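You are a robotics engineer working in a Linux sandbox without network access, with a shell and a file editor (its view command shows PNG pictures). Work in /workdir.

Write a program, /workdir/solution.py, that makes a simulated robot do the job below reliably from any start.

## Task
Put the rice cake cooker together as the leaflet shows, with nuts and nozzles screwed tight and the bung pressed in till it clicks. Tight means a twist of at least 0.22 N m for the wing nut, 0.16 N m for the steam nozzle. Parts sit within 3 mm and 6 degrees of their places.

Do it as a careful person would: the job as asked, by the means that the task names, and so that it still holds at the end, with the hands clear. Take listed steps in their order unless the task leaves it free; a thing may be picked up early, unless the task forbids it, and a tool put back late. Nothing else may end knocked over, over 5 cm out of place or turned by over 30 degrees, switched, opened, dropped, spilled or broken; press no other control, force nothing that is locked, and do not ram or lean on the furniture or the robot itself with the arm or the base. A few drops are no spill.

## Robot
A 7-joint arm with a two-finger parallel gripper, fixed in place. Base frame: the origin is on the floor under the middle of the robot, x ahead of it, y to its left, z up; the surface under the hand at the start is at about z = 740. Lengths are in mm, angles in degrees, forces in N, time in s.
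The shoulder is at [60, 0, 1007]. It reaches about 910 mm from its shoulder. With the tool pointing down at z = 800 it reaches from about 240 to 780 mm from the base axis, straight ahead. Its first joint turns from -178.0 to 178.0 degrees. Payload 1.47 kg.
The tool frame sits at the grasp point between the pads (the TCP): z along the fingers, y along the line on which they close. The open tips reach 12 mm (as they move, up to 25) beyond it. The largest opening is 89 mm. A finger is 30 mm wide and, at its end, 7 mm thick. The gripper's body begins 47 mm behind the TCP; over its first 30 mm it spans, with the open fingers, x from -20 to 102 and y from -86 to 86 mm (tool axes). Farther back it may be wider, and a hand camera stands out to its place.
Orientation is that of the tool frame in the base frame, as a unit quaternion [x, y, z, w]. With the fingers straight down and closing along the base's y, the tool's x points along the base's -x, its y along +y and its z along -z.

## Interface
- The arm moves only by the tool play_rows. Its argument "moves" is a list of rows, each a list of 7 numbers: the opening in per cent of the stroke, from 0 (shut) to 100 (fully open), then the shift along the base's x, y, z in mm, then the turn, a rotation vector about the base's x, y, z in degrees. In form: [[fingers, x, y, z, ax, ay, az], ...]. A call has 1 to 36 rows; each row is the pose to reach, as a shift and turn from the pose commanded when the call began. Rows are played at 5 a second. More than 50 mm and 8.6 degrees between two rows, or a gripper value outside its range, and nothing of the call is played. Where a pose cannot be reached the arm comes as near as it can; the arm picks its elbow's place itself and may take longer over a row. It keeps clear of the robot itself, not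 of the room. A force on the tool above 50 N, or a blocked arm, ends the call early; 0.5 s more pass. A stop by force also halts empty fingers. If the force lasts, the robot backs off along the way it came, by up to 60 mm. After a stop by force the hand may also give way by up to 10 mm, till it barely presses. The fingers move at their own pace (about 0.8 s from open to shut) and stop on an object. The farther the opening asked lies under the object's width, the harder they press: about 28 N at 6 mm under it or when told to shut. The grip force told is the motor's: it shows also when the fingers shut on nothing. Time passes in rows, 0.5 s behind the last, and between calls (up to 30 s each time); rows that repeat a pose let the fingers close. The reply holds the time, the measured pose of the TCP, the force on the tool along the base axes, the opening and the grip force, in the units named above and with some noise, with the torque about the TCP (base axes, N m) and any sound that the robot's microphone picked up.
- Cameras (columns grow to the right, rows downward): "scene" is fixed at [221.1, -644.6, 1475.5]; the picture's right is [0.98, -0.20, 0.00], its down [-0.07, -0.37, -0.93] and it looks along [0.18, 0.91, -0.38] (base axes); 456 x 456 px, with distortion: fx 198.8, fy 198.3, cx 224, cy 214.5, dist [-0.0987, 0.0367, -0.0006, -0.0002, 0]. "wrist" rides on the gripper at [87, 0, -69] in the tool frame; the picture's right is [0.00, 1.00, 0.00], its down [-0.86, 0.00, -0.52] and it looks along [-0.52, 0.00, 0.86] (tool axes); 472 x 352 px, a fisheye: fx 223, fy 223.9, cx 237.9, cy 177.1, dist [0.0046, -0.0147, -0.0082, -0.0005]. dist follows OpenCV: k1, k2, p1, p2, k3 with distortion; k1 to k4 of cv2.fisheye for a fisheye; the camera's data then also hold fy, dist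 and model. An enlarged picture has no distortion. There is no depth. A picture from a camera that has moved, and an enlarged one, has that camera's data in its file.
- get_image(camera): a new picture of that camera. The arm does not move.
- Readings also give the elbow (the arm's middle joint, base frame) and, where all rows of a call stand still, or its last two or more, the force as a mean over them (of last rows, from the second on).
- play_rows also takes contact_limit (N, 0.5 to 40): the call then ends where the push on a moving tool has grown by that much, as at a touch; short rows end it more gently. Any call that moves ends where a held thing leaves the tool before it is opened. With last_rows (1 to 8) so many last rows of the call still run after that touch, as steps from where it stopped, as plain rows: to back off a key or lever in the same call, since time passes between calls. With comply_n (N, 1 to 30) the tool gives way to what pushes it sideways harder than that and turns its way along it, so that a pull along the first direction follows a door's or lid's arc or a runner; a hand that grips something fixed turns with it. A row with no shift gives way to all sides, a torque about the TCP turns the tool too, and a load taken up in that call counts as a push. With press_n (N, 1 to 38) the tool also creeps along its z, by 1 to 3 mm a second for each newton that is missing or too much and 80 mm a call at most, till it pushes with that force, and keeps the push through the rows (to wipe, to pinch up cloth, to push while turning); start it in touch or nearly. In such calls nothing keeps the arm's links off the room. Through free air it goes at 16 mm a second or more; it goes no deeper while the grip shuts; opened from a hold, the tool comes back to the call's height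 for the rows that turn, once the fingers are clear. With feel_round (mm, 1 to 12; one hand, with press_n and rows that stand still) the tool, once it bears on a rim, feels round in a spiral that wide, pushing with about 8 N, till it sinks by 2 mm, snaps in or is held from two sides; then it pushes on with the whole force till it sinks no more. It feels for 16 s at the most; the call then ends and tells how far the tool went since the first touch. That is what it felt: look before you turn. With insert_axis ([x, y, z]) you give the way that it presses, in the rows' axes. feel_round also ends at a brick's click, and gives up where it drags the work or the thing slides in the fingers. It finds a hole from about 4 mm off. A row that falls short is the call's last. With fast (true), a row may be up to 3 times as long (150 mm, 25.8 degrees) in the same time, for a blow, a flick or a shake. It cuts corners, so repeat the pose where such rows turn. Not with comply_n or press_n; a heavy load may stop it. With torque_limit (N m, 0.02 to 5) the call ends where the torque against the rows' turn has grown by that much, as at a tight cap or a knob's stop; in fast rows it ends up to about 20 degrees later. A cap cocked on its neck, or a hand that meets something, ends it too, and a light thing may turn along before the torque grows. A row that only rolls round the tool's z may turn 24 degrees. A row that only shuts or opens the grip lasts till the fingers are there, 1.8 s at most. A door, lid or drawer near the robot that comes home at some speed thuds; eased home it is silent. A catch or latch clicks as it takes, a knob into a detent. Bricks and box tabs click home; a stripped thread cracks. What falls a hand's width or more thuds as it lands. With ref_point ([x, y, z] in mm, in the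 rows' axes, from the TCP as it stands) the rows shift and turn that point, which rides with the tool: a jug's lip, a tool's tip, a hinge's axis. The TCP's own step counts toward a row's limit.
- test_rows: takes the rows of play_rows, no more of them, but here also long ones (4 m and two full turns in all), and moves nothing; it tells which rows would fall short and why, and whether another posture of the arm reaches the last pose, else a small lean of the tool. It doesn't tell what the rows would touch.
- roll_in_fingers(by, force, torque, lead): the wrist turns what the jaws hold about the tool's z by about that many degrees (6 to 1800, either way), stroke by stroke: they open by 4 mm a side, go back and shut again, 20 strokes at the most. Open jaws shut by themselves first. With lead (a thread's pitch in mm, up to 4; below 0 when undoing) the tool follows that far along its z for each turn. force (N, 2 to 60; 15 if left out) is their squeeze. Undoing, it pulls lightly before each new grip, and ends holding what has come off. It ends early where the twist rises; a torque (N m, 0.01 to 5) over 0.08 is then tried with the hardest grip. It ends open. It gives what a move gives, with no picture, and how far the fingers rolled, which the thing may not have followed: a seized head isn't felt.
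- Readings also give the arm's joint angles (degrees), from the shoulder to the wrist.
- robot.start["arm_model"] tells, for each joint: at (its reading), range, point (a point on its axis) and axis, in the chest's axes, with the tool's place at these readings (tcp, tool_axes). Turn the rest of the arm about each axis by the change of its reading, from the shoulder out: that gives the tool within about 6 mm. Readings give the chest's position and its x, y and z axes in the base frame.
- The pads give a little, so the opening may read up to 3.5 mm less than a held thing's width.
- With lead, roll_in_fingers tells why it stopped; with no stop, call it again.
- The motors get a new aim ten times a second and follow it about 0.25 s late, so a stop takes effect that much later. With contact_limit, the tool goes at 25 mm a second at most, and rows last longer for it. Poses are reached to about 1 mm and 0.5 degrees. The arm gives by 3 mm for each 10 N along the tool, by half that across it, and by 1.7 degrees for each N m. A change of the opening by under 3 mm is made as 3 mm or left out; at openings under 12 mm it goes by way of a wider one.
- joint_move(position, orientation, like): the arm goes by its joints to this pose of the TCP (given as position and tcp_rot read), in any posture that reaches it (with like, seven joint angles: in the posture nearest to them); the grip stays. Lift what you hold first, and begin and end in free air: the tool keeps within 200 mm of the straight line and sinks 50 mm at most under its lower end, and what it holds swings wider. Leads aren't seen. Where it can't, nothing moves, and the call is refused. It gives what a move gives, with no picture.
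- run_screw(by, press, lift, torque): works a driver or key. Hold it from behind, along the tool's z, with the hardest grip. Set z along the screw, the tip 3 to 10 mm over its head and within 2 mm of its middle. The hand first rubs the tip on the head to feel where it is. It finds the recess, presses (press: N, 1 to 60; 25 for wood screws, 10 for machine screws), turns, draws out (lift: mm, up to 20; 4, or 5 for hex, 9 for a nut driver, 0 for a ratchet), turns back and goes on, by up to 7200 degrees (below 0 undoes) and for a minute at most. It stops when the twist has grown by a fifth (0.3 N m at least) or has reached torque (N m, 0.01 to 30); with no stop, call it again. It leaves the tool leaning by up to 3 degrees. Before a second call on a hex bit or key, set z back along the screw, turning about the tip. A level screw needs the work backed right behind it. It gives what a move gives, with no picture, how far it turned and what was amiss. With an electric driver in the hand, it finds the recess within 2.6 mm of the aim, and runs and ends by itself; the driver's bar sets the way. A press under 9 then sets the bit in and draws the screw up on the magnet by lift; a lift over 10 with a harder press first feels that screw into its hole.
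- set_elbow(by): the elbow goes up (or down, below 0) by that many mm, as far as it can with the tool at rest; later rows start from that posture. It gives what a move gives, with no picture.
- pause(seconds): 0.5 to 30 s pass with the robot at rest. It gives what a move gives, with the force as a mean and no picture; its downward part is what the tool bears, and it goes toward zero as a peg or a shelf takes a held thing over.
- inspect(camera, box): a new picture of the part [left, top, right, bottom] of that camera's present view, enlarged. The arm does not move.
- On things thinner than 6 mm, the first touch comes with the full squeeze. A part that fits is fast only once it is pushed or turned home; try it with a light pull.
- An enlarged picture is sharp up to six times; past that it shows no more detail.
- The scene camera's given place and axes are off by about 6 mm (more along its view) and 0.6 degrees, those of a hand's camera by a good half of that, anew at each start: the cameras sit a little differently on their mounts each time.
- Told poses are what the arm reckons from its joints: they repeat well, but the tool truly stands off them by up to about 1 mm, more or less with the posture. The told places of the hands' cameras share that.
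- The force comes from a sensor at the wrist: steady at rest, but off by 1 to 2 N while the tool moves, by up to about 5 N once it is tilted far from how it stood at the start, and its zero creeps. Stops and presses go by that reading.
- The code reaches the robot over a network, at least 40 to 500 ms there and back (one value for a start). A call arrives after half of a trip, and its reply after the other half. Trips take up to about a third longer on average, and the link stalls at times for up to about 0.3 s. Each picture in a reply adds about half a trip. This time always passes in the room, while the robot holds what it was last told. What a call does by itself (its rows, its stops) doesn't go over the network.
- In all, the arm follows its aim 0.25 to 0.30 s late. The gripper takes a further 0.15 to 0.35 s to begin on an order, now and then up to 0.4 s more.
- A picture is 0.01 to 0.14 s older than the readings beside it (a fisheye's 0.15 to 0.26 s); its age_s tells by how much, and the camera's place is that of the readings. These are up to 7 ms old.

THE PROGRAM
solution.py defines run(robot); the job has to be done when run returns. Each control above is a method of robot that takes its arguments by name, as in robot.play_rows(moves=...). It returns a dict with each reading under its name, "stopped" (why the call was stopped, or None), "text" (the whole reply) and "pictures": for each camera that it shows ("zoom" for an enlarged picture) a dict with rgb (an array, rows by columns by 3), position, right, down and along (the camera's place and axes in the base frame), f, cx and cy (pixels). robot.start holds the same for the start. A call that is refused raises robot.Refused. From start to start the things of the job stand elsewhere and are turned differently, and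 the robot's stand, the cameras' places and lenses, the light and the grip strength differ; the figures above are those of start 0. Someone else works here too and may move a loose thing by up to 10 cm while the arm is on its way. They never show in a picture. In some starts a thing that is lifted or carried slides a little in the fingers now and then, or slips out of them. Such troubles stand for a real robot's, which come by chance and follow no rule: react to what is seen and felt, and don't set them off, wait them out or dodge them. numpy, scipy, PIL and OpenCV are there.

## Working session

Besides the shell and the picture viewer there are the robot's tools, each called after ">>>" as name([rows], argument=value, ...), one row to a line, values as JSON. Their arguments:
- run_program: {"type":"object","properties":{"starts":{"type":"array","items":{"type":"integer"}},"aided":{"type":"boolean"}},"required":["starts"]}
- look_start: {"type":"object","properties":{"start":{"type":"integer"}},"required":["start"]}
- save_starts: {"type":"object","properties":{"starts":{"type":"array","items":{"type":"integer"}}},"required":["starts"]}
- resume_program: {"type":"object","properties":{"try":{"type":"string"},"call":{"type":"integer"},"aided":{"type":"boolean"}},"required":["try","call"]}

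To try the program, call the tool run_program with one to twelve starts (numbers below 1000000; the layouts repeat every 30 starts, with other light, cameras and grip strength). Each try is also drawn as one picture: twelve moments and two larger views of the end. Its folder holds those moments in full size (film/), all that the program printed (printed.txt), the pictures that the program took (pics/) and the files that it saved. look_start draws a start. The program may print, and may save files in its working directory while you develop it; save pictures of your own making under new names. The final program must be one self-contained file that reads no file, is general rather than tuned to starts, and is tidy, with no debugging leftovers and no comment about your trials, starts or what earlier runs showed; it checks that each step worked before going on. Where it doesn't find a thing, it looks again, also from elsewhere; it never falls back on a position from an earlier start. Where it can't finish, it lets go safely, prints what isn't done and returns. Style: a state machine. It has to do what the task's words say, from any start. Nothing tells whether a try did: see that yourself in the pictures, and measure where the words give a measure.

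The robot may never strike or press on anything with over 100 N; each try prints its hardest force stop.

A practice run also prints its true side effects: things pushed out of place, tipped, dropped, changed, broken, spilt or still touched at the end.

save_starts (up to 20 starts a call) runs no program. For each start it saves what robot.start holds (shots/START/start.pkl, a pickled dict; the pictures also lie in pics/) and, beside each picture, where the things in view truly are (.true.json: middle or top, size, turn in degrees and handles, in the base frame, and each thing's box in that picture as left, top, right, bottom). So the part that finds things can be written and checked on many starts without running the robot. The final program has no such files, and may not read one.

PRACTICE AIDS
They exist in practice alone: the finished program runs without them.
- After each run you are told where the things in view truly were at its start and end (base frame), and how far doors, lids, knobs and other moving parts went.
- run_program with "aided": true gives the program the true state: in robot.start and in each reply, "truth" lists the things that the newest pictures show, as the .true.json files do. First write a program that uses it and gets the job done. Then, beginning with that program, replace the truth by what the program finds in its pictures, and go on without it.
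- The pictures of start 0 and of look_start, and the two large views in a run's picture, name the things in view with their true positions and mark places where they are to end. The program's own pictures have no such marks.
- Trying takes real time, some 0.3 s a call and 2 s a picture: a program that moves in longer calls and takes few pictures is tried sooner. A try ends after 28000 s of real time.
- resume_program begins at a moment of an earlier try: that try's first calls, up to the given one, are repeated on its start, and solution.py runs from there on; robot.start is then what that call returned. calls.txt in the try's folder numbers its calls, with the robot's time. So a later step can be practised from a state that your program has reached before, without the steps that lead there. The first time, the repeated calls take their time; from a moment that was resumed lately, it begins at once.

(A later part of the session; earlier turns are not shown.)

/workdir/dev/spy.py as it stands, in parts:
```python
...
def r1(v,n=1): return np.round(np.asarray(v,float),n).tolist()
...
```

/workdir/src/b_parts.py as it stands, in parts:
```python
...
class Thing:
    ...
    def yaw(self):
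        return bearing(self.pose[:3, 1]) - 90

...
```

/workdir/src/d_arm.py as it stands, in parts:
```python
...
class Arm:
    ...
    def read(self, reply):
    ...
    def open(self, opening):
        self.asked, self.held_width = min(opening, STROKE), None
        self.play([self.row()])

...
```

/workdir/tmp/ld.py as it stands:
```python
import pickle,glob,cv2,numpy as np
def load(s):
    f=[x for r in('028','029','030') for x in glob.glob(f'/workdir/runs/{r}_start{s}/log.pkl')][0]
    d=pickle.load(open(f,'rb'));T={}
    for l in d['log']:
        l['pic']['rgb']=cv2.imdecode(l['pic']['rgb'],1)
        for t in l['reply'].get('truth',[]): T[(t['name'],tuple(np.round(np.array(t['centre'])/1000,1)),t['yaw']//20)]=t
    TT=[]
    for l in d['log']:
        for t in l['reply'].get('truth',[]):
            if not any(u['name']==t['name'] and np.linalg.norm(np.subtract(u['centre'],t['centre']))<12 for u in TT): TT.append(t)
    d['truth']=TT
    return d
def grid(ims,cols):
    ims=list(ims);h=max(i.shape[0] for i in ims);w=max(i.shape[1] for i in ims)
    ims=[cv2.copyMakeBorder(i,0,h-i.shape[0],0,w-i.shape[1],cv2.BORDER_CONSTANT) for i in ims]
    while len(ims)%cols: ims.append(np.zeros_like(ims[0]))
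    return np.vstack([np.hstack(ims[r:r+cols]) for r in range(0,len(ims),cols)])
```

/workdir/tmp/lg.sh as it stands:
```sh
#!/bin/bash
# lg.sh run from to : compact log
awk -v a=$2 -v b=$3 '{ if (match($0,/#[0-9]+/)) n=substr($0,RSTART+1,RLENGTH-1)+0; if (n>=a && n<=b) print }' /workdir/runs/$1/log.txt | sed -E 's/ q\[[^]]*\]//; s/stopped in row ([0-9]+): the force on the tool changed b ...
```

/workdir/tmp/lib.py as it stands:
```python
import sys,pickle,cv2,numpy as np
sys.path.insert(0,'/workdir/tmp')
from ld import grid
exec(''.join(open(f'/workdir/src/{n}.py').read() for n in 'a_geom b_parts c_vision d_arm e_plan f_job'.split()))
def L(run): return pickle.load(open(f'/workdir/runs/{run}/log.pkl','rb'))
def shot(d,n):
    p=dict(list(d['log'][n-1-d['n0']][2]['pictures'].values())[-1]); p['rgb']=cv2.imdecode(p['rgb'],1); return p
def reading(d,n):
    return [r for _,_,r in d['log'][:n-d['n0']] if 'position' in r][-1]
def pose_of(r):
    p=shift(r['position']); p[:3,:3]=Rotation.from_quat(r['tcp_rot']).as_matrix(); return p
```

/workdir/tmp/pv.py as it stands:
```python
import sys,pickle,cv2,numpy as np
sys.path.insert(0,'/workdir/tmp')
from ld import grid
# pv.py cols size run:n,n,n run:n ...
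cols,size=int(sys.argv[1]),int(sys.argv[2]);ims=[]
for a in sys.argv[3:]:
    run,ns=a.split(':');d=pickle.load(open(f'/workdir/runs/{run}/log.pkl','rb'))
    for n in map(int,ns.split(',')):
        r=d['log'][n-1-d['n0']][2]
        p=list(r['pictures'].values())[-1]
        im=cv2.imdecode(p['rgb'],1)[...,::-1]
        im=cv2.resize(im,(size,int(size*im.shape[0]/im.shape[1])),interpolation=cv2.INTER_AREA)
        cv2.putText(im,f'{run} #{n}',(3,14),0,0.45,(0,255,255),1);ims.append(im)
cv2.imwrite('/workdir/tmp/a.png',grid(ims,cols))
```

View /workdir/runs/056_start185/film.png

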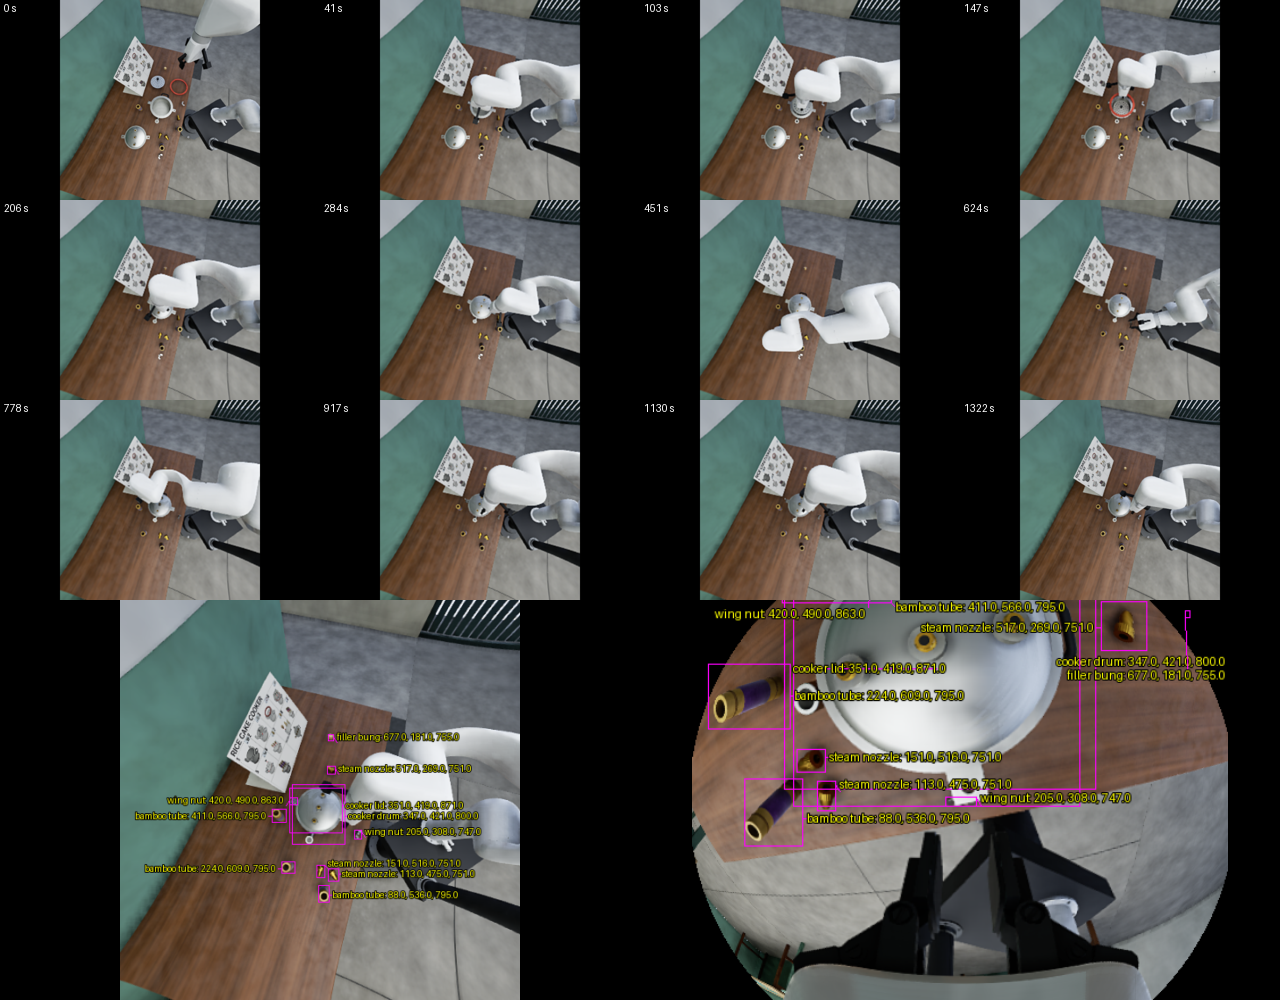

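```bash
cd /workdir; tmp/lg.sh 056_start185 108 224 260; tmp/lg.sh 056_start185 352 362; tmp/lg.sh 056_start185 436 453
```

```text
 #108 t189.6 play 18 [0,107.5,-281.6,132,0,0,-17.1] p[334.5,408.9,940.7] w21.8 F[-0.1,-0.2,-3.9] M0.01 
== #108 t189.6 insert seat lid 
 HELD #110 lid share 0.92 slid [0.2,0.2,-0.9] [-0.2,0,-0.1] before err[0.3,-0.7,-0.1] yaw-0.7 tilt 0/0 after err[0.3,-0.5,0.8] yaw-0.6 tilt 0/0
 #111 t193.0 play 1 [0,0.1,-0.2,0,-0.1,0.2,-0.1] p[334.4,409.2,940.6] w21.8 F[-0.1,-0.1,-3.7] M0.01 
 #112 t195.3 play 8 [0,0,0,-37.9,0,0,0] {cl4} p[334.8,409.6,902.5] w21.8 F[0,-0.1,-3.5] M0.01 
 #113 t198.5 play 12 [0,0,0,-23,0,0,0] {cl3} p[334.8,409.7,885.2] w21.8 F[0.3,-0.2,-2.5] M0.0 TOUCH r12 
 FOOT #113 lid 1.2
== #113 t198.5 release seat lid 
 #114 t200.0 play 1 [45,0,0,0,0,0,0] p[334.5,409.5,885.2] w40.3 F[-0.74,0.11,0.17] M0.0 
 #115 t201.4 play 3 [45,0,0,60,0,0,0] p[334.4,409.3,945.3] w40.3 F[0.1,0,0.1] M0.0 
== #115 t201.4 check seat lid 
 #116 t202.8 play 1 [22.5,0,0,0,0,0,0] p[334.5,409.3,945.4] w20.4 F[0.12,-0.17,0.04] M0.0 
 #117 t204.2 join p[320.7,438.4,973] w20.4 F[-0.1,-0.3,0.2] M0.0 
 #120 t209.1 join p[366.6,407.3,972.7] w20.4 F[0,-0.1,0.1] M0.0 
 FIT #122 drumx4 2pic spr0 share 0.45 hits 290 moved [-2.9,2.9,0] [0,0,-2] before err[3.2,-4.2,0] yaw6.0 tilt 0/0 after err[0.4,-1.2,0] yaw4.0 tilt 0/0
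 SEATED #122 lid 0.64 off [0.1,0.1,1.1] tilt 0.2 nominal err[0.6,-0.5,0] yaw4.0 tilt 0/0
== #122 t209.1 choose seat lid 
== #122 t209.1 pick seat wing nut wing nut tilt 90 at [286,219,748] r315 lean 0 to [514,262,740]
 #123 t213.0 play 1 [57.9,0,0,0,0,0,0] p[366.4,407.4,972.8] w51.4 F[0.05,-0.04,0.07] M0.0 
 #124 t215.7 join p[284.3,210.3,881.9] w51.4 F[0,0,0] M0.02 
 #125 t216.8 join p[284.3,210.4,842] w51.4 F[0.2,-0.1,0.2] M0.01 
 REC #127 wing nut 0.92 moved [0.2,-0.2,0.3] -4 err[0.2,-0.2,0.8] yaw-1.2 tilt 93/90
 #128 t221.1 play 3 [57.9,-0.5,0,-54,0,0,-4.2] p[284,210.1,787.5] w51.4 F[0,-0.3,-0.1] M0.01 
 REC #130 wing nut 0.87 moved [0.1,0,0] 4 err[0.3,-0.2,0.8] yaw2.7 tilt 91/90
 #131 t225.1 play 1 [57.9,0.7,-0.2,-0.3,0,0,3.8] p[284.5,209.8,787.9] w51.4 F[-0.1,-0.3,0.2] M0.0 
 #132 t228.2 play 10 [57.9,0,0,-27.6,0,0,0] {cl3} p[285.3,210.1,762.8] w51.4 F[0,-0.1,0.9] M0.01 TOUCH r10 
 #133 t229.2 play 1 [57.9,0,0,2,0,0,0] p[285.1,210.1,764.1] w51.4 F[0.1,-0.3,-0.1] M0.01 
 #134 t231.4 play 2 [36.5,0,0,0,0,0,0] p[285.1,210,764.3] w39.6 F[0.02,-0.4,0.3] M0.01 
 #135 t233.2 play 2 [0,0,0,0,0,0,0] p[285.2,210.1,764.4] w39.6 F[-0.04,-0.31,0.18] M0.01 
 #136 t234.3 play 2 [0,0,0,32,0,0,0] p[284.6,209.6,796.3] w39.6 F[0.1,-0.2,-0.2] M0.0 
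== #136 t234.3 transfer seat wing nut 
 #137 t239.8 play 20 [0,206.2,78.8,60,-9.9,-47.2,86.5] p[491.1,288.1,857.1] w39.6 F[0.2,-0.4,-0.1] M0.05 
 #138 t242.2 play 8 [0,19.5,-28.7,-55.5,-19.7,-33,22.4] p[510.7,259.9,801.1] w39.6 F[-0.2,-0.1,-0.3] M0.01 
 #139 t243.1 play 1 [0,0,0,-10,0,0,0] p[510.8,259.7,791] w39.6 F[-0.2,0,-0.4] M-0.01 
 #140 t245.8 play 12 [0,0,0,-34,0,0,0] {cl3} p[510.9,259.9,769.5] w39.6 F[-0.3,-0.4,0.4] M0.03 TOUCH r10 
 #141 t247.5 play 1 [62.4,0,0,0,0,0,0] p[510.9,259.9,769.5] w55.1 F[-0.11,-0.18,0.02] M0.01 
 #142 t249.2 play 5 [62.4,0,0,79.9,0,0,0] p[510,259.8,849.3] w55.1 F[-0.2,-0.1,0] M0.0 
== #142 t249.2 choose seat wing nut 
== #142 t249.2 pick seat wing nut wing nut tilt 0 at [514,262,751] r525 lean 0 seat
 #143 t250.8 play 1 [27,0,0,0,0,0,0] p[510.1,259.9,849.2] w24.4 F[-0.23,0.02,-0.14] M-0.02 
 #144 t253.0 join p[560.4,283.5,818.6] w24.4 F[0.4,-0.6,0] M0.04 
 #145 t255.1 join p[514.2,262.3,890.3] w24.4 F[0,-0.1,0.1] M0.0 
 #146 t256.1 join p[514.9,262.1,850.6] w24.4 F[0,0.1,-0.1] M0.02 
 REC #148 wing nut 0.82 moved [-4.3,-1.6,0] -0 err[0.1,-0.3,0.2] yaw1.9 tilt 0/0
 #149 t260.0 play 3 [27,-4.3,-1.6,-55,0,0,-0.1] p[509.5,260.3,794.7] w24.4 F[0,-0.2,-0.2] M0.0 
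 REC #151 wing nut 0.76 moved [-0.1,0.1,0] -0 err[0.1,-0.2,0.2] yaw1.8 tilt 0/0
 #152 t265.0 play 1 [27,-0.1,0.1,0,0,0,-0.1] p[509.6,260.2,795.2] w24.4 F[0.2,-0.3,0] M0.01 
 #153 t267.1 play 7 [27,0,0,-18.4,0,0,0] {cl3} p[510,261.1,777.2] w24.4 F[0.1,-0.3,0.2] M0.01 
 #154 t268.9 play 2 [0,0,0,0,0,0,0] p[509.9,260.9,777] w4.1 F[0.09,-0.29,0.08] M0.01 
 #155 t270.1 play 2 [0,0,0,32,0,0,0] p[509.8,260.7,808.4] w4.1 F[0.2,-0.3,-0.2] M0.0 
== #155 t270.1 carry seat wing nut 
 #156 t275.2 play 20 [0,-163.5,82.5,170.6,0.2,0,140.7] p[346.6,343.3,979.4] w4.1 F[0.3,-0.2,-0.3] M0.0 
 #157 t278.6 play 13 [0,-88.2,1,-38.6,0.1,-0.1,69.5] p[257.5,344.3,940.4] w4.1 F[-0.2,-0.3,-0.3] M0.01 
 FIT #159 drumx4 1pic spr0 share 0.37 hits 141 moved [0.9,0.2,0] [0,0,0] before err[0.4,-1.2,0] yaw4.0 tilt 0/0 after err[1.3,-1,0] yaw4.0 tilt 0/0
== #159 t278.6 insert seat wing nut 
 #160 t281.3 play 1 [0,0.9,0.3,0,0,0,0] p[259.4,344.7,941] w4.1 F[-0.1,-0.2,-0.2] M0.0 
 #161 t283.6 play 8 [0,0,0,-37,0,0,0] {cl4} p[259.2,344.5,904] w4.1 F[0.1,-0.2,-0.1] M0.01 
 #162 t285.8 play 7 [0,0,0,-12,0,0,0] {cl3} p[259.5,345.1,896.3] w4.1 F[-0.1,-0.5,0.7] M0.01 TOUCH r7 
 FOOT #162 wing nut 7.4
== #162 t285.8 start_thread seat wing nut 
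 #163 t288.4 play 9 [0,0,0,-0.6,0,0,-180] {'torque_limit': 0.1,'press_n': 4} p[259.5,344.6,896.3] w4.1 F[-1.4,-1.8,4.4] M0.03 
 #164 t293.0 play 19 [0,0,0,9,0,0,0] {cl2.5} p[259.5,344.3,903.8] w4.1 F[0.1,-0.4,-0.3] M0.0 
 #165 t295.7 play 9 [0,0,0,0,0,0,170] p[259.3,344.8,903.1] w4.1 F[0.2,-0.3,-0.2] M0.0 
== #165 t295.7 insert seat wing nut 
 #166 t296.8 play 2 [0,0,0,0,0,0,10] p[259.6,344.6,903] w4.1 F[0.1,-0.2,-0.2] M0.01 
 #167 t297.8 play 1 [0,0,0,0,0,0,0] {cl4} p[259.5,344.7,903] w4.1 F[0.13,-0.26,-0.15] M0.01 
 #168 t299.7 play 7 [0,0,0,-12,0,0,0] {cl3} p[259.8,344.7,897.9] w4.1 F[0,-0.5,0.4] M0.0 TOUCH r6 
 FOOT #168 wing nut 9.0
== #168 t299.7 start_thread seat wing nut 
 #169 t302.3 play 9 [0,0,0,-0.6,0,0,-180] {'torque_limit': 0.1,'press_n': 4} p[259.1,344.7,898] w4.1 F[-0.5,-1.2,4.3] M0.02 
 #170 t306.8 play 19 [0,0,0,9,0,0,0] {cl2.5} p[259.1,344.9,904.8] w4.1 F[0,-0.1,-0.2] M0.0 
 #171 t309.6 play 9 [0,0,0,0,0,0,170] p[259.5,344.6,905.3] w4.1 F[0.2,-0.2,-0.1] M0.01 
== #171 t309.6 insert seat wing nut 
 #172 t310.8 play 2 [0,2,0,0,0,0,10] p[261.3,344.7,904.5] w4.1 F[0.2,-0.1,-0.2] M0.0 
 #173 t311.8 play 1 [0,0,0,-1.8,0,0,0] {cl4} p[261.2,344.5,903.4] w4.1 F[0.1,-0.2,0] M0.01 
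 #174 t313.7 play 7 [0,0,0,-12,0,0,0] {cl3} p[261.7,344.3,898.1] w4.1 F[0.5,-0.9,-0.4] M0.0 TOUCH r5 
 FOOT #174 wing nut 9.2
== #174 t313.7 start_thread seat wing nut 
 #175 t316.7 play 9 [0,0,0,-0.6,0,0,-180] {'torque_limit': 0.1,'press_n': 4} p[259.6,344.8,891.8] w4.1 F[0,-0.5,-0.1] M0.01 stopped in row 9: the torque grew by the amount asked 
 #176 t321.3 play 19 [0,0,0,9,0,0,0] {cl2.5} p[260.5,344.8,901.3] w4.1 F[0.3,-0.1,0] M0.0 
 #177 t324.0 play 9 [0,0,0,0,0,0,170] p[259.9,344.9,900.7] w4.1 F[0.2,-0.4,-0.2] M0.0 
== #177 t324.0 insert seat wing nut 
 #178 t325.2 play 2 [0,0.4,1.6,3.1,-0.3,0.2,10] p[260.9,346.2,904.1] w4.1 F[0.1,-0.2,-0.3] M0.01 
 #179 t326.1 play 1 [0,0,0,0,0,0,0] {cl4} p[260.8,346,903.8] w4.1 F[0.07,-0.26,-0.23] M0.01 
 #180 t328.4 play 7 [0,0,0,-12,0,0,0] {cl3} p[260.4,346.1,895.2] w4.1 F[0.1,-0.7,0.4] M0.01 TOUCH r7 
 FOOT #180 wing nut 6.3
== #180 t328.4 start_thread seat wing nut 
 #181 t331.3 play 9 [0,0,0,-0.6,0,0,-180] {'torque_limit': 0.1,'press_n': 4} p[259.3,344.9,891.8] w4.1 F[-2.4,-4,4.8] M0.07 
 #182 t333.7 play 19 [0,0,0,9,0,0,0] {cl2.5} p[259.2,345,891.8] w4.1 F[-0.9,-2.6,1.4] M0.03 TOUCH r8 
 #183 t334.7 play 1 [0,0,0,-1.4,0,0,0] p[259.4,345.1,891.8] w4.1 F[-4.2,-4.8,5] M0.08 
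== #183 t334.7 run_nut seat wing nut 
 #184 t340.1 play 11 [0,0,0,0,0,0,180] p[259.4,345.2,890.2] w4.1 F[-0.45,-1.32,0.42] M0.04 
 #185 t343.1 play 9 [0,0,0,-0.6,0,0,-180] {'torque_limit': 0.1} p[260.3,346.6,890.1] w4.1 F[0,-0.6,0.5] M0.0 
 #186 t347.8 play 11 [0,0,0,0,0,0,180] p[260.3,346.3,889.9] w0.0 F[0.17,-0.24,0.23] M0.0 {'heard': 'thud'}
 #187 t351.7 play 6 [0,0,0,0,0,0,-60] p[260.5,346.2,889.6] w0.0 F[0.25,-0.25,0.2] M0.0 
 #188 t355.5 play 6 [0,0,0,0,0,0,-60] p[260.5,346.2,890.3] w0.0 F[0.11,-0.2,0.17] M0.0 
!! TROUBLE run_nut the fingers missed the wings
== #188 t355.5 recover seat wing nut 
== #188 t355.5 clear_hand seat wing nut 
 #189 t357.1 play 1 [27,0,0,0,0,0,0] p[260.5,346.2,890.3] w24.1 F[0.1,-0.2,0.16] M0.0 
 #190 t358.5 play 3 [27,0,0,70,0,0,0] p[260.2,346.1,960] w24.1 F[0.1,-0.2,0.1] M0.0 
== #190 t358.5 survey seat wing nut 
 #191 t360.4 play 1 [100,0,0,0,0,0,0] p[260.3,346.3,960.3] w88.8 F[0.1,-0.27,0.19] M0.0 
 #192 t361.9 join p[357.4,296.8,1126] w88.8 F[0,-0.3,0.1] M0.02 
 #195 t365.9 join p[169.2,405.8,1125.7] w88.8 F[0,-0.1,0.1] M0.02 
 #198 t369.1 join p[-48.9,405,1126] w88.8 F[0,0.1,0.1] M0.02 
 #201 t374.2 join p[465,109,1126] w88.8 F[0.1,-0.2,0.2] M0.02 
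 #204 t377.5 join p[465.1,-109,1126.1] w88.8 F[0.2,0.2,0] M-0.01 
 #207 t380.7 join p[356.4,-296.6,1125.7] w88.8 F[0.2,-0.2,0.3] M-0.01 
 FIT #209 leafletx1 6pic spr0 share 0.85 hits 344 moved [-2.8,2,0] [0,0,-0.9] before no truth after no truth
 FIT #209 leafletx1 6pic spr0 share 0.84 hits 342 moved [8.9,-7.5,0] [0,0,-0.9] before no truth after no truth
 FIT #209 leafletx1 6pic spr0 share 0.73 hits 295 moved [-8.1,6.3,0] [0,0,-0.8] before no truth after no truth
== #209 t380.7 find_cooker seat wing nut 
 #210 t385.6 play 1 [22.5,0,0,0,0,0,0] p[356.8,-296.2,1125.7] w20.4 F[0.18,-0.4,0.27] M0.01 
 #211 t387.6 join p[511.6,43.6,1048.6] w20.4 F[0.3,-0.1,0.2] M0.01 
 #212 t389.6 join p[324.8,386.3,971.1] w20.4 F[0.2,-0.1,0.1] M0.04 
 #215 t393.9 join p[376.3,403.7,972.6] w20.4 F[0,-0.3,-0.1] M-0.01 
 #218 t399.7 join p[323.9,440.1,973.2] w20.4 F[0.1,-0.3,0.2] M0.01 
 #221 t403.7 join p[294.4,392.7,1015.4] w20.4 F[0.2,-0.2,0.2] M-0.01 
 FIT #223 drumx5 6pic spr0 share 0.80 hits 1885 moved [1,1.3,0] [0,0,0.1] before err[-1.3,-2.7,0] yaw-0.0 tilt 0/0 after err[-0.2,-1.5,0] yaw0.1 tilt 0/0
 FIT #223 drumx5 6pic spr0 share 0.59 hits 1378 moved [0,0,0] [0,0,0] before err[-0.2,-1.5,0] yaw0.1 tilt 0/0 after err[-0.2,-1.5,0] yaw0.0 tilt 0/0
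== #223 t403.7 take_stock seat wing nut 
 FIT #223 leafletx1 6pic spr0 share 0.85 hits 344 moved [-2.8,2,0] [0,0,-0.9] before no truth after no truth
 FIT #223 leafletx1 6pic spr0 share 0.84 hits 342 moved [8.9,-7.5,0] [0,0,-0.9] before no truth after no truth
 FIT #223 leafletx1 6pic spr0 share 0.73 hits 295 moved [-8.1,6.3,0] [0,0,-0.8] before no truth after no truth
 LOOSE #223 tube[133,370]t0 tube[413,566]t0 tube[89,537]t0 zzle[151,517]t102 zzle[113,475]t102 zzle[209,325]t102 bung[678,180]t0 nut[231,329]t0 | doubt
== #223 t403.7 look_closer seat wing nut 
== #223 t403.7 choose seat wing nut 
== #223 t403.7 pick seat wing nut bamboo tube tilt 0 at [133,370,795] r377 lean 0 to [223,609,740]
 #224 t426.3 play 1 [51.8,0,0,0,0,0,0] p[294.5,392.9,1015.3] w46.2 F[0.31,-0.21,0.24] M0.0 
 #352 t657.8 play 4 [0,0,0,55,0,0,0] p[189.7,402.9,850.3] w4.1 F[0.1,-0.2,0] M0.01 
== #352 t657.8 carry seat wing nut 
 #353 t662.0 play 15 [0,228.6,85.9,90.6,0,0,1.4] p[418.3,488.5,941.1] w4.1 F[0.1,-0.3,-0.2] M0.01 
 FIT #355 drumx5 1pic spr0 share 0.46 hits 191 moved [-0.3,0.2,0] [0,0,0.1] before err[-0.3,-1.6,0] yaw-0.0 tilt 0/0 after err[-0.6,-1.4,0] yaw0.1 tilt 0/0
== #355 t662.0 insert seat wing nut 
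 #356 t664.8 play 1 [0,-0.4,0.3,0,0,0,0.1] p[418.3,488.4,940.9] w4.1 F[0.2,-0.3,-0.1] M0.01 
 #357 t667.2 play 8 [0,0,0,-37,0,0,0] {cl4} p[418.2,488.6,903.6] w4.1 F[0.3,-0.2,-0.1] M0.01 
 #358 t669.1 play 7 [0,0,0,-12,0,0,0] {cl3} p[417.9,489.7,897.1] w4.1 F[0.8,0.4,-0.2] M0.01 TOUCH r6 
 FOOT #358 wing nut 8.2
== #358 t669.1 start_thread seat wing nut 
 #359 t672.6 play 9 [0,0,0,-0.6,0,0,-180] {'torque_limit': 0.1,'press_n': 4} p[419.4,488.8,894.6] w4.1 F[2.2,0.4,3.1] M0.01 
 #360 t674.6 play 19 [0,0,0,9,0,0,0] {cl2.5} p[419.4,488.9,894.6] w4.1 F[2.6,-0.4,0.5] M-0.01 TOUCH r6 
 #361 t675.5 play 1 [0,0,0,-0.9,0,0,0] p[419.3,488.8,894.6] w4.1 F[3.5,0.7,1.1] M0.01 
== #361 t675.5 run_nut seat wing nut 
 #362 t680.4 play 11 [0,0,0,0,0,0,180] p[418.5,489.4,893.9] w4.1 F[0.48,0.2,0.11] M0.02 
 #436 t817.8 play 1 [27,0,0,0,0,0,0] p[418.9,488.2,886.4] w24.1 F[0.21,-0.64,-0.06] M0.01 
 #437 t819.2 play 3 [27,0,0,60,0,0,0] p[418.1,488.9,947.7] w24.1 F[0.1,-0.4,0] M0.01 
== #437 t819.2 check seat wing nut 
 #438 t820.6 play 1 [22.5,0,0,0,0,0,0] p[418,489.1,947.8] w20.0 F[0.2,-0.41,0.12] M0.01 
 #439 t823.3 join p[333.8,447.2,972.6] w20.0 F[0.2,-0.3,0.1] M0.01 
 #442 t828.1 join p[379.5,415.9,972.4] w20.0 F[0.2,-0.3,0.2] M0.01 
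 FIT #444 drumx6 2pic spr0 share 0.45 hits 356 moved [0.7,-0.9,0] [0,0,-0.6] before err[-0.6,0.6,0] yaw0.1 tilt 0/0 after err[0.1,-0.2,0] yaw-0.6 tilt 0/0
 FIT #444 drumx6 2pic spr0 share 0.24 hits 192 moved [1.5,-2.8,0] [0,0,0.4] before err[-5.2,5.8,0] yaw-3.9 tilt 0/0 after err[-3.7,3,0] yaw-3.5 tilt 0/0
 FIT #444 drumx6 2pic spr0 share 0.20 hits 152 moved [0.6,-1.3,0] [0,0,-1] before err[-9.4,11.4,0] yaw-7.9 tilt 0/0 after err[-8.8,10.2,0] yaw-9.0 tilt 0/0
 FIT #444 drumx6 2pic spr0 share 0.16 hits 127 moved [1.5,-2.1,0] [0,0,0.2] before err[-13.3,17.2,0] yaw-11.9 tilt 0/0 after err[-11.7,15.2,0] yaw-11.8 tilt 0/0
 FIT #444 drumx6 2pic spr0 share 0.21 hits 159 moved [-0.1,-0.4,0] [0,0,-0.7] before err[-16.7,23.3,0] yaw-15.9 tilt 0/0 after err[-16.7,22.9,0] yaw-16.7 tilt 0/0
 FIT #444 drumx6 2pic spr0 share 0.20 hits 151 moved [-0.1,-1.8,0] [0,0,0] before err[-19.7,29.7,0] yaw-19.9 tilt 0/0 after err[-19.8,27.9,0] yaw-19.9 tilt 0/0
 FIT #444 drumx6 2pic spr0 share 0.18 hits 140 moved [-0.7,1.2,0] [0,0,0.2] before err[-22.2,36.2,0] yaw-23.9 tilt 0/0 after err[-22.9,37.4,0] yaw-23.7 tilt 0/0
== #444 t828.1 choose seat wing nut 
== #444 t828.1 regrip seat wing nut 
 #445 t833.4 play 1 [63.1,0,0,0,0,0,0] p[379.7,415.9,972.5] w55.9 F[0.21,-0.32,0.12] M0.01 
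 #446 t837.4 join p[277,347.3,949.9] w55.9 F[-0.1,-0.5,0.2] M0.01 
 #447 t838.5 join p[277.3,347.6,910.1] w55.9 F[0.2,-0.5,0.1] M0.02 
 #448 t839.5 play 1 [63.1,0,0,0,0,0,0] p[277.3,347.5,910.1] w55.9 F[0.14,-0.46,0.14] M0.02 
 #449 t841.6 play 7 [63.1,0,0,-20,0,0,0] {cl3} p[277.1,347.5,890.4] w55.9 F[0,-0.6,1.1] M0.0 
 #450 t843.8 play 3 [0,0,0,0,0,0,0] p[277,347.2,890] w0.0 F[-0.02,-0.64,1.09] M0.01 
 #451 t847.9 play 6 [0,0,0,0,0,0,-60] p[277.3,347.3,890] w0.0 F[-0.09,-0.58,0.89] M0.01 
 #452 t851.7 play 6 [0,0,0,0,0,0,-60] p[276.9,347.3,889.9] w0.0 F[0.16,-0.66,0.4] M0.01 
!! TROUBLE regrip the fingers missed the wings
== #452 t851.7 recover seat wing nut 
== #452 t851.7 clear_hand seat wing nut 
 #453 t853.3 play 1 [27,0,0,0,0,0,0] p[276.9,347.2,890] w24.1 F[0.05,-0.25,0.57] M0.01 
```

```bash
cd /workdir; tmp/lg.sh 056_start185 40 110 260 | grep -v " join "; python3 tmp/pv.py 2 640 056_start185:119,122,96,159
```

```text
 FIT #42 drumx1 10pic spr0 share 0.95 hits 2392 moved [-3.6,1.2,0] [0,0,-0.9] before err[3.7,-1.8,0] yaw1.0 tilt 0/0 after err[0.1,-0.5,0] yaw0.1 tilt 0/0 mount [-1.4,-0.95,-0.71,-0.12,-0.08,0]
 FIT #42 drumx1 9pic spr0 share 0.75 hits 1724 moved [-0.1,0,0] [0,0,-0.2] before err[0.1,-0.5,0] yaw0.1 tilt 0/0 after err[0.1,-0.5,0] yaw-0.1 tilt 0/0 mount [-1.34,-0.62,-0.76,-0.02,-0.1,0.25]
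== #42 t61.9 take_stock seat None 
 FIT #42 leafletx1 5pic spr0 share 0.76 hits 285 moved [-2.8,1.1,0] [0,0,-1.1] before no truth after no truth
 FIT #42 leafletx1 5pic spr0 share 0.77 hits 287 moved [8.9,-8.3,0] [0,0,-1.1] before no truth after no truth
 FIT #42 leafletx1 5pic spr0 share 0.62 hits 232 moved [-7.5,4.8,0] [0,0,-1.1] before no truth after no truth
 LOOSE #42 ring[446,162]t0 late[569,321]t0 lid[227,690]t0 tube[132,372]t0 tube[413,566]t0 tube[88,536]t0 zzle[205,318]t102 zzle[151,516]t102 zzle[112,474]t102 bung[678,180]t0 nut[25,579]t90 nut[286,219]t90 | doubt
== #42 t61.9 look_closer seat None 
== #42 t61.9 choose seat None 
== #42 t61.9 pick seat splash plate splash plate tilt 0 at [569,321,786] r602 lean 0 seat
 #43 t78.7 play 1 [49.5,0,0,0,0,0,0] p[311.9,341.5,955.3] w44.0 F[-0.16,-0.03,0.19] M0.0 
 REC #46 splash plate 0.96 moved [-1.5,1.6,0] 0 err[0.5,-0.4,0] yaw tilt 0/0
 #47 t85.6 play 3 [49.5,-1.5,1.6,-55,0,0,0] p[567.3,322.6,863.9] w44.0 F[0.2,-0.4,-0.2] M0.0 
 REC #49 splash plate 0.93 moved [0,0.2,0] 0 err[0.5,-0.2,0] yaw tilt 0/0
 #50 t88.3 play 1 [49.5,0,0.2,0,0,0,0] p[567.2,322.3,863.7] w44.0 F[0,-0.1,0.1] M0.0 
 #51 t90.8 play 9 [49.5,0,0,-25.4,0,0,0] {cl3} p[567.5,322.8,838] w44.0 F[-0.1,-0.2,0.2] M0.0 
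 #52 t92.6 play 2 [0,0,0,0,0,0,0] p[567.4,322.8,837.9] w20.0 F[-0.19,-0.05,0.25] M-0.01 
 #53 t93.8 play 2 [0,0,0,32,0,0,0] p[567.5,322.8,869.7] w20.0 F[0,-0.1,-1.6] M0.0 
== #53 t93.8 carry seat splash plate 
 #54 t98.0 play 16 [0,-233.1,86.4,132,0,0,23.9] p[334.8,408.7,1001.3] w20.0 F[0.1,-0.1,-1.7] M0.0 
== #54 t98.0 insert seat splash plate 
 HELD #56 splash plate share 0.89 slid [-0.7,0.6,-1.3] [0,0.2,0] before err[0.6,-0.1,-0.2] yaw tilt 0/0 after err[0.8,-0.8,1.1] yaw tilt 0/0
 #57 t101.0 play 1 [0,-0.1,1,0,-0.2,0.1,0] p[334.1,410.5,1002.4] w20.0 F[0.1,0,-1.6] M0.0 
 #58 t103.4 play 8 [0,0,0,-38.3,0,0,0] {cl4} p[334.2,410.4,963.7] w20.0 F[0.2,0.1,-1.5] M0.0 
 #59 t111.3 play 36 [0,0,0,-129,0,0,0] {cl3} p[334.9,410.6,842.8] w20.0 F[0.1,-0.1,0] M-0.01 TOUCH r36 
 FOOT #59 splash plate 1.1
== #59 t111.3 release seat splash plate 
 #60 t112.7 play 1 [49.5,0,0,0,0,0,0] p[334.5,410,842.9] w44.0 F[0.03,0,-0.09] M0.0 
 #61 t114.1 play 3 [49.5,0,0,60,0,0,0] p[334.4,410.2,903] w44.0 F[0,0,-0.2] M0.01 
== #61 t114.1 check seat splash plate 
 #62 t115.7 play 1 [22.5,0,0,0,0,0,0] p[334.5,410.5,903.1] w20.0 F[0.12,0.04,-0.06] M0.0 
 FIT #68 drumx2 2pic spr0 share 0.76 hits 576 moved [0.3,0.2,0] [0,0,0] before err[0.1,-0.5,0] yaw-0.1 tilt 0/0 after err[0.3,-0.3,0] yaw-0.1 tilt 0/0
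 SEATED #68 splash plate 0.83 off [0.1,0.1,0.1] tilt 0.2 nominal err[0.6,-0.6,0] yaw tilt 0/0
== #68 t122.8 choose seat splash plate 
== #68 t122.8 pick seat sealing ring sealing ring tilt 0 at [446,162,744] r419 lean 0 seat
 #69 t126.5 play 1 [33.8,0,0,0,0,0,0] p[366.2,407.5,973.2] w30.0 F[-0.02,0.02,-0.06] M0.0 
 REC #72 sealing ring 0.82 moved [-1.3,-0.7,0] 0 err[0.7,-0.7,0] yaw tilt 0/0
 #73 t132.1 play 3 [33.8,-1.3,-0.7,-55,0,0,0] p[474.3,89.2,780] w30.0 F[0,-0.1,0.1] M0.0 
 REC #75 sealing ring 0.79 moved [-0.1,0.2,0] 0 err[0.5,-0.5,0] yaw tilt 0/0
 #76 t134.8 play 1 [33.8,-0.1,0.2,0,0,0,0] p[474.8,90.2,780.1] w30.0 F[0.1,0,0.1] M0.01 
 #77 t136.6 play 5 [33.8,0,0,-14.2,0,0,0] {cl3} p[474.5,89.6,766.4] w30.0 F[0.2,-0.1,0] M0.0 
 #78 t138.2 play 2 [0,0,0,0,0,0,0] p[474.6,89.6,766.8] w12.9 F[-0.03,0.28,0.36] M-0.01 
 #79 t139.3 play 2 [0,0,0,32,0,0,0] p[474.3,89.8,798.5] w12.9 F[0.3,0,-0.7] M-0.01 
== #79 t139.3 carry seat sealing ring 
 #80 t143.8 play 17 [0,-75.6,276.3,132,0,0,33.4] p[398.8,366.2,930.6] w12.9 F[0,-0.2,-0.7] M0.0 
 FIT #82 drumx2 1pic spr0 share 0.61 hits 257 moved [-0.2,0.4,0] [0,0,0.3] before err[0.3,-0.3,0] yaw-0.1 tilt 0/0 after err[0.1,0,0] yaw0.2 tilt 0/0
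== #82 t143.8 insert seat sealing ring 
 HELD #84 sealing ring share 0.97 slid [0.1,0.7,0.6] [-0.2,0,0.1] before err[-0.1,0.4,0.4] yaw tilt 0/0 after err[0.6,0.2,-0.5] yaw tilt 0/0
 #85 t148.7 play 1 [0,-0.6,1,0,0.1,0.1,0.4] p[398.7,367.5,930.5] w12.9 F[0.1,-0.2,-0.4] M0.0 
 #86 t151.2 play 8 [0,0,0,-36.4,0,0,0] {cl4} p[398.1,367.3,894.1] w12.9 F[-0.1,-0.2,-0.4] M0.01 
 #87 t155.0 play 16 [0,0,0,-30,0,0,0] {cl3} p[398.5,367.4,869.3] w12.9 F[0,0.1,0.7] M0.0 TOUCH r15 
 FOOT #87 sealing ring 2.2
== #87 t155.0 release seat sealing ring 
 #88 t156.4 play 1 [33.8,0,0,0,0,0,0] p[398.5,367.4,869.3] w29.6 F[-0.05,-0.04,0.28] M0.0 
 #89 t157.7 play 3 [33.8,0,0,60,0,0,0] p[398.3,366.9,929.4] w29.6 F[0,-0.1,0] M0.0 
== #89 t157.7 check seat sealing ring 
 #90 t159.1 play 1 [22.5,0,0,0,0,0,0] p[398.1,367.3,928.9] w19.6 F[-0.12,-0.18,0.12] M0.01 
 FIT #96 drumx3 2pic spr0 share 0.79 hits 473 moved [0.1,-0.3,0] [0,0,-0.2] before err[0.1,0,0] yaw0.2 tilt 0/0 after err[0.2,-0.2,0] yaw0.0 tilt 0/0
 SEATED #96 sealing ring 0.96 off [0,0,0.1] tilt 0.3 nominal err[0.5,-0.5,0] yaw tilt 0/0
== #96 t165.9 choose seat sealing ring 
== #96 t165.9 pick seat lid lid tilt 0 at [227,690,755] r710 lean 0 seat
 #97 t169.7 play 1 [45,0,0,0,0,0,0] p[366.3,407.9,972.3] w39.6 F[-0.21,-0.02,0.09] M0.0 
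 REC #100 lid 0.66 moved [0.2,1.3,0] 0 err[0.2,-0.7,0] yaw0.2 tilt 0/0
 #101 t176.5 play 3 [45,0.2,1.4,-55,0,0,0.2] p[227.4,691.4,802] w39.6 F[0,-0.4,0] M0.01 
 REC #103 lid 0.53 moved [-0.3,-0.2,0] -0 err[-0.1,-0.8,0] yaw0.2 tilt 0/0
 #104 t179.2 play 1 [45,-0.3,-0.2,0,0,0,-0.1] p[227,690.8,802.8] w39.6 F[0.1,-0.1,0.4] M0.0 
 #105 t181.8 play 9 [45,0,0,-25.1,0,0,0] {cl3} p[227.1,690.9,776.9] w39.6 F[0,-0.1,0.2] M0.01 
 #106 t183.6 play 2 [0,0,0,0,0,0,0] p[227.1,690.9,777.2] w21.8 F[-0.06,-0.26,0.39] M0.06 
 #107 t184.9 play 2 [0,0,0,32,0,0,0] p[226.9,691,808.4] w21.8 F[-0.2,-0.1,-3.7] M0.0 
== #107 t184.9 carry seat lid 
 #108 t189.6 play 18 [0,107.5,-281.6,132,0,0,-17.1] p[334.5,408.9,940.7] w21.8 F[-0.1,-0.2,-3.9] M0.01 
== #108 t189.6 insert seat lid 
 HELD #110 lid share 0.92 slid [0.2,0.2,-0.9] [-0.2,0,-0.1] before err[0.3,-0.7,-0.1] yaw-0.7 tilt 0/0 after err[0.3,-0.5,0.8] yaw-0.6 tilt 0/0
```

View /workdir/tmp/a.png

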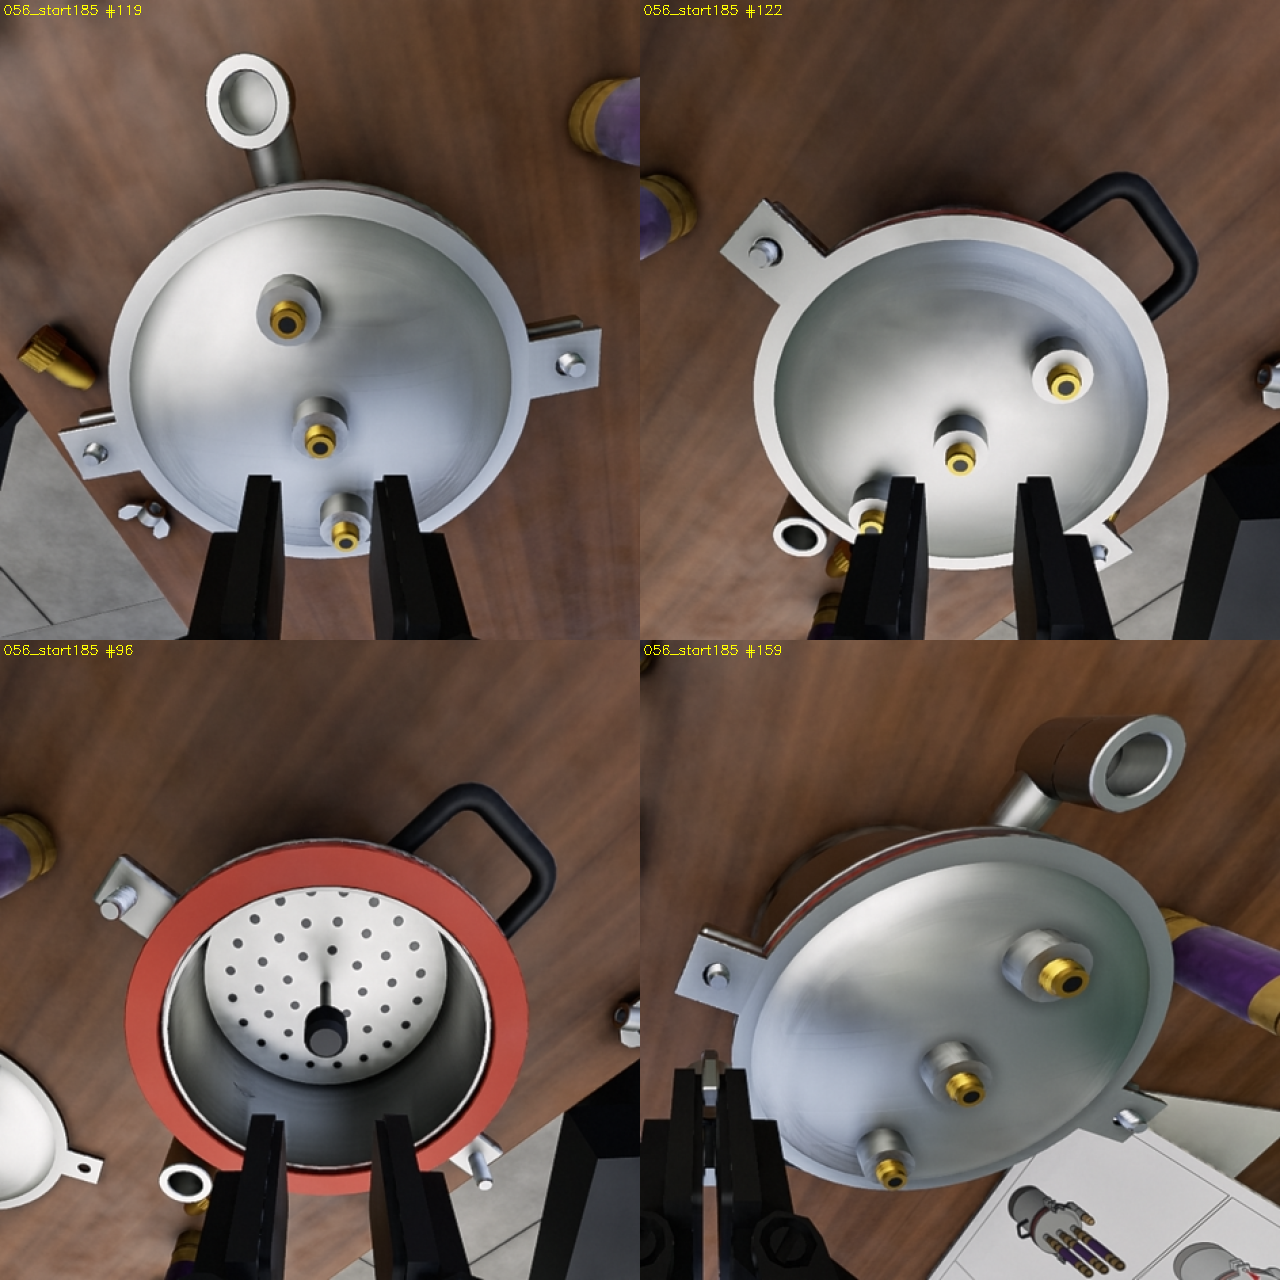

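```bash
cd /workdir; cat tmp/r1.py; cat > tmp/t1.py <<'E'
__name__='x'; exec(open('/workdir/tmp/r1.py').read())
d=L('056_start185')
last=None
for n,(nm,kw,r) in enumerate(d['log'],1+d['n0']):
    for u in r.get('truth',[]) or []:
        if u['name']=='cooker drum':
            k=(tuple(u['centre']),u['yaw'])
            if k!=last: print(n,nm,r.get('time'),k,u.get('tilt'))
            last=k
    if n>460: break
E
python3 tmp/t1.py
```

```text
exec(open('/workdir/tmp/lib.py').read())
import re,time
NAMES={'cooker drum':DRUM,'splash plate':PLATE,'sealing ring':RING,'cooker lid':LID,'bamboo tube':TUBE,'wing nut':NUT,'steam nozzle':NOZZLE,'filler bung':BUNG}
KINDS={k.name:k for k in NAMES.values()}
def scene_at(d,n):
    k=max(m for m in d['states'] if m<n); name,s=d['states'][k]; s=pickle.loads(s)
    sc=Scene(Kinematics(d['start'])); T=lambda t:None if t is None else Thing(KINDS[t[0]],*t[1:])
    sc.top=s['top']; sc.margins=None if sc.top is None else cv2.distanceTransform(sc.top,cv2.DIST_L2,5)*TABLE_GRID.cell; sc.leaflet=None if s['leaflet'] is None else Leaflet(s['leaflet']); sc.drum=T(s['drum']); sc.loose=[T(t) for t in s['loose']]
    for q,(t,v) in zip(sc.seats,s['seats']): q.thing=T(t); vars(q).update(v)
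    lens=Lens(d['start']); lens.mount=s['mount']
    return name,s,sc,lens
def pic(d,n,lens): return Picture(shot(d,n),lens,reading(d,n)['gripper_width'])
def terr(t,truth):
    c=t.middle; U=[u for u in truth if NAMES.get(u['name']) is t.kind]
    if not U: return 'no truth'
    u=min(U,key=lambda u:np.linalg.norm(c-u['centre']))
    roll=np.degrees(np.arcsin(t.pose[2,1]))
    return f"err{np.round(c-u['centre'],1)} yaw {wrap(t.yaw-u['yaw']+(90 if t.kind is NUT else 0),t.kind.period or 360):.0f} tilt {t.tilt:.0f}/{u['tilt']} roll {roll:.0f}/{u['foot_top_z']}"
def overlay(p,things,size=300,col=(0,255,0)):
    im=p.rgb[...,::-1].copy()
    for t in things:
        try: e=visible_edges(p,[t],[])
        except Exception: continue
        for u in p.project(e[:,:3]): cv2.circle(im,tuple(np.int32(np.round(u))),1,col,-1)
    return cv2.resize(im,(size,size),interpolation=cv2.INTER_AREA)
if __name__=='__main__':
  ims=[]
  for run in sys.argv[1:]:
    d=L(run)
    for n,(nm,kw,r) in enumerate(d['log'],1+d['n0']):
        if nm!='inspect' or run=='033_start3' and n>440: continue
        name,s,sc,lens=scene_at(d,n)
        if name!='pick': continue
        t=sc.things()[s['plan'][0]]
        if t.kind.radius>60: continue
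        p=pic(d,n,lens); t0=time.time()
        share,seen=recognise([p],t,16,sc.backdrop([t]))
        print(run[4:],n,t.kind.name[-4:],'%.2f'%share,terr(seen,r['truth']),'%.1fs'%(time.time()-t0))
        if share<0.75: ims.append(overlay(p,[seen]))
  if ims: cv2.imwrite('/workdir/tmp/a.png',grid(ims[:15],5))
1 play_rows 0.9 ((332.0, 412.0, 800.0), -45.0) 0
114 play_rows 200.0 ((329.0, 416.0, 800.0), -51.0) 0
170 play_rows 306.8 ((330.0, 416.0, 800.0), -51.0) 0
174 play_rows 313.7 ((329.0, 416.0, 800.0), -51.0) 0
175 play_rows 316.7 ((330.0, 418.0, 800.0), -53.0) 0
185 play_rows 343.1 ((346.0, 422.0, 800.0), -45.0) 0
358 play_rows 669.1 ((347.0, 421.0, 800.0), -45.0) 0
363 play_rows 683.0 ((346.0, 420.0, 800.0), -46.0) 0
365 play_rows 691.8 ((346.0, 420.0, 800.0), -45.0) 0
```

```bash
cd /workdir; cat tmp/lib.py | head -30; python3 - <<'E'
import re,glob,collections,numpy as np
rows=collections.defaultdict(list)
for f in sorted(glob.glob('/workdir/runs/05[256]_*/log.txt')):
    state=None; cur={}
    for line in open(f):
        m=re.match(r'== #(\d+) \S+ (\w+) seat (\w+ ?\w*)',line)
        if m: state=m.group(2)
        m=re.search(r'FIT #(\d+) drumx(\d+) (\d+)pic spr0 share (\S+).* after err\[(\S+), (\S+), \S+\] yaw(\S+)',line)
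        if m and state in('check','carry'):
            k=(state,int(m.group(1)))
            v=(float(m.group(4)),np.hypot(float(m.group(5)),float(m.group(6))),abs(float(m.group(7))),int(m.group(2)),f[14:27],k[1])
            if k not in cur or v[0]>cur[k][0]: cur[k]=v
    for k,v in cur.items(): rows[k[0]].append(v)
for s,v in rows.items():
    a=np.array([x[:4] for x in v]); print(s,len(a))
    for n in range(2,14):
        b=a[a[:,3]==n]
        if len(b): print('  n',n,len(b),'share',np.percentile(b[:,0],[0,5,50]).round(2),'err',np.percentile(b[:,1],[50,95,100]).round(1),'yaw',np.percentile(b[:,2],[50,95,100]).round(1))
    print([x for x in v if x[1]>2.2 or x[2]>1.3])
E
```

```text
import sys,pickle,cv2,numpy as np
sys.path.insert(0,'/workdir/tmp')
from ld import grid
exec(''.join(open(f'/workdir/src/{n}.py').read() for n in 'a_geom b_parts c_vision d_arm e_plan f_job'.split()))
def L(run): return pickle.load(open(f'/workdir/runs/{run}/log.pkl','rb'))
def shot(d,n):
    p=dict(list(d['log'][n-1-d['n0']][2]['pictures'].values())[-1]); p['rgb']=cv2.imdecode(p['rgb'],1); return p
def reading(d,n):
    return [r for _,_,r in d['log'][:n-d['n0']] if 'position' in r][-1]
def pose_of(r):
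    p=shift(r['position']); p[:3,:3]=Rotation.from_quat(r['tcp_rot']).as_matrix(); return p
check 485
  n 2 36 share [0.57 0.62 0.71] err [0.8 1.4 1.9] yaw [0.2 0.5 0.9]
  n 3 38 share [0.53 0.55 0.72] err [0.8 1.5 2.1] yaw [0.2 0.6 0.8]
  n 4 35 share [0.45 0.67 0.74] err [1.1 1.7 2. ] yaw [0.2 0.8 4. ]
  n 5 34 share [0.55 0.61 0.72] err [1.1 2.  2.1] yaw [0.3 0.6 0.8]
  n 6 103 share [0.45 0.56 0.7 ] err [0.9 1.7 2. ] yaw [0.2 0.7 0.9]
  n 7 34 share [0.55 0.63 0.72] err [0.9 1.5 1.5] yaw [0.2 0.6 0.9]
  n 8 34 share [0.51 0.6  0.73] err [1.  1.9 1.9] yaw [0.3 0.5 0.8]
  n 9 34 share [0.47 0.62 0.74] err [0.9 1.8 2.2] yaw [0.3 0.6 0.6]
  n 10 34 share [0.53 0.59 0.76] err [0.8 1.6 1.8] yaw [0.3 0.6 0.9]
  n 11 34 share [0.74 0.75 0.82] err [0.8 1.8 1.9] yaw [0.3 0.6 0.8]
  n 12 35 share [0.7  0.74 0.8 ] err [0.9 1.8 1.9] yaw [0.3 0.7 0.7]
  n 13 34 share [0.7  0.74 0.79] err [0.9 1.9 2. ] yaw [0.3 0.7 0.8]
[(0.45, np.float64(1.2649110640673518), 4.0, 4, '056_start185/', 122)]
carry 344
  n 2 36 share [0.45 0.53 0.59] err [0.9 1.8 2.3] yaw [0.2 0.6 1.1]
  n 4 35 share [0.37 0.53 0.62] err [1.  1.7 2. ] yaw [0.2 0.6 4. ]
  n 5 35 share [0.46 0.49 0.6 ] err [0.9 1.8 2.3] yaw [0.3 0.6 0.7]
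  n 6 34 share [0.53 0.61 0.71] err [1.  1.8 2.2] yaw [0.2 0.6 0.9]
  n 7 34 share [0.57 0.63 0.73] err [0.8 1.3 1.5] yaw [0.2 0.6 0.9]
  n 8 34 share [0.45 0.56 0.72] err [1.2 1.8 2.2] yaw [0.2 0.6 1. ]
  n 9 34 share [0.61 0.64 0.75] err [0.9 1.6 1.8] yaw [0.3 0.6 0.8]
  n 10 34 share [0.66 0.69 0.78] err [0.9 1.7 2. ] yaw [0.3 0.6 0.9]
  n 11 34 share [0.68 0.71 0.78] err [0.9 1.6 1.9] yaw [0.3 0.5 0.8]
  n 12 34 share [0.67 0.68 0.76] err [0.9 1.7 1.9] yaw [0.3 0.6 0.9]
[(0.75, np.float64(2.220360331117452), 0.3, 6, '052_start127/', 413), (0.54, np.float64(2.33238075793812), 0.6, 5, '052_start129/', 260), (0.6, np.float64(2.3), 1.1, 2, '056_start181/', 89), (0.37, np.float64(1.6401219466856725), 4.0, 4, '056_start185/', 159)]
```

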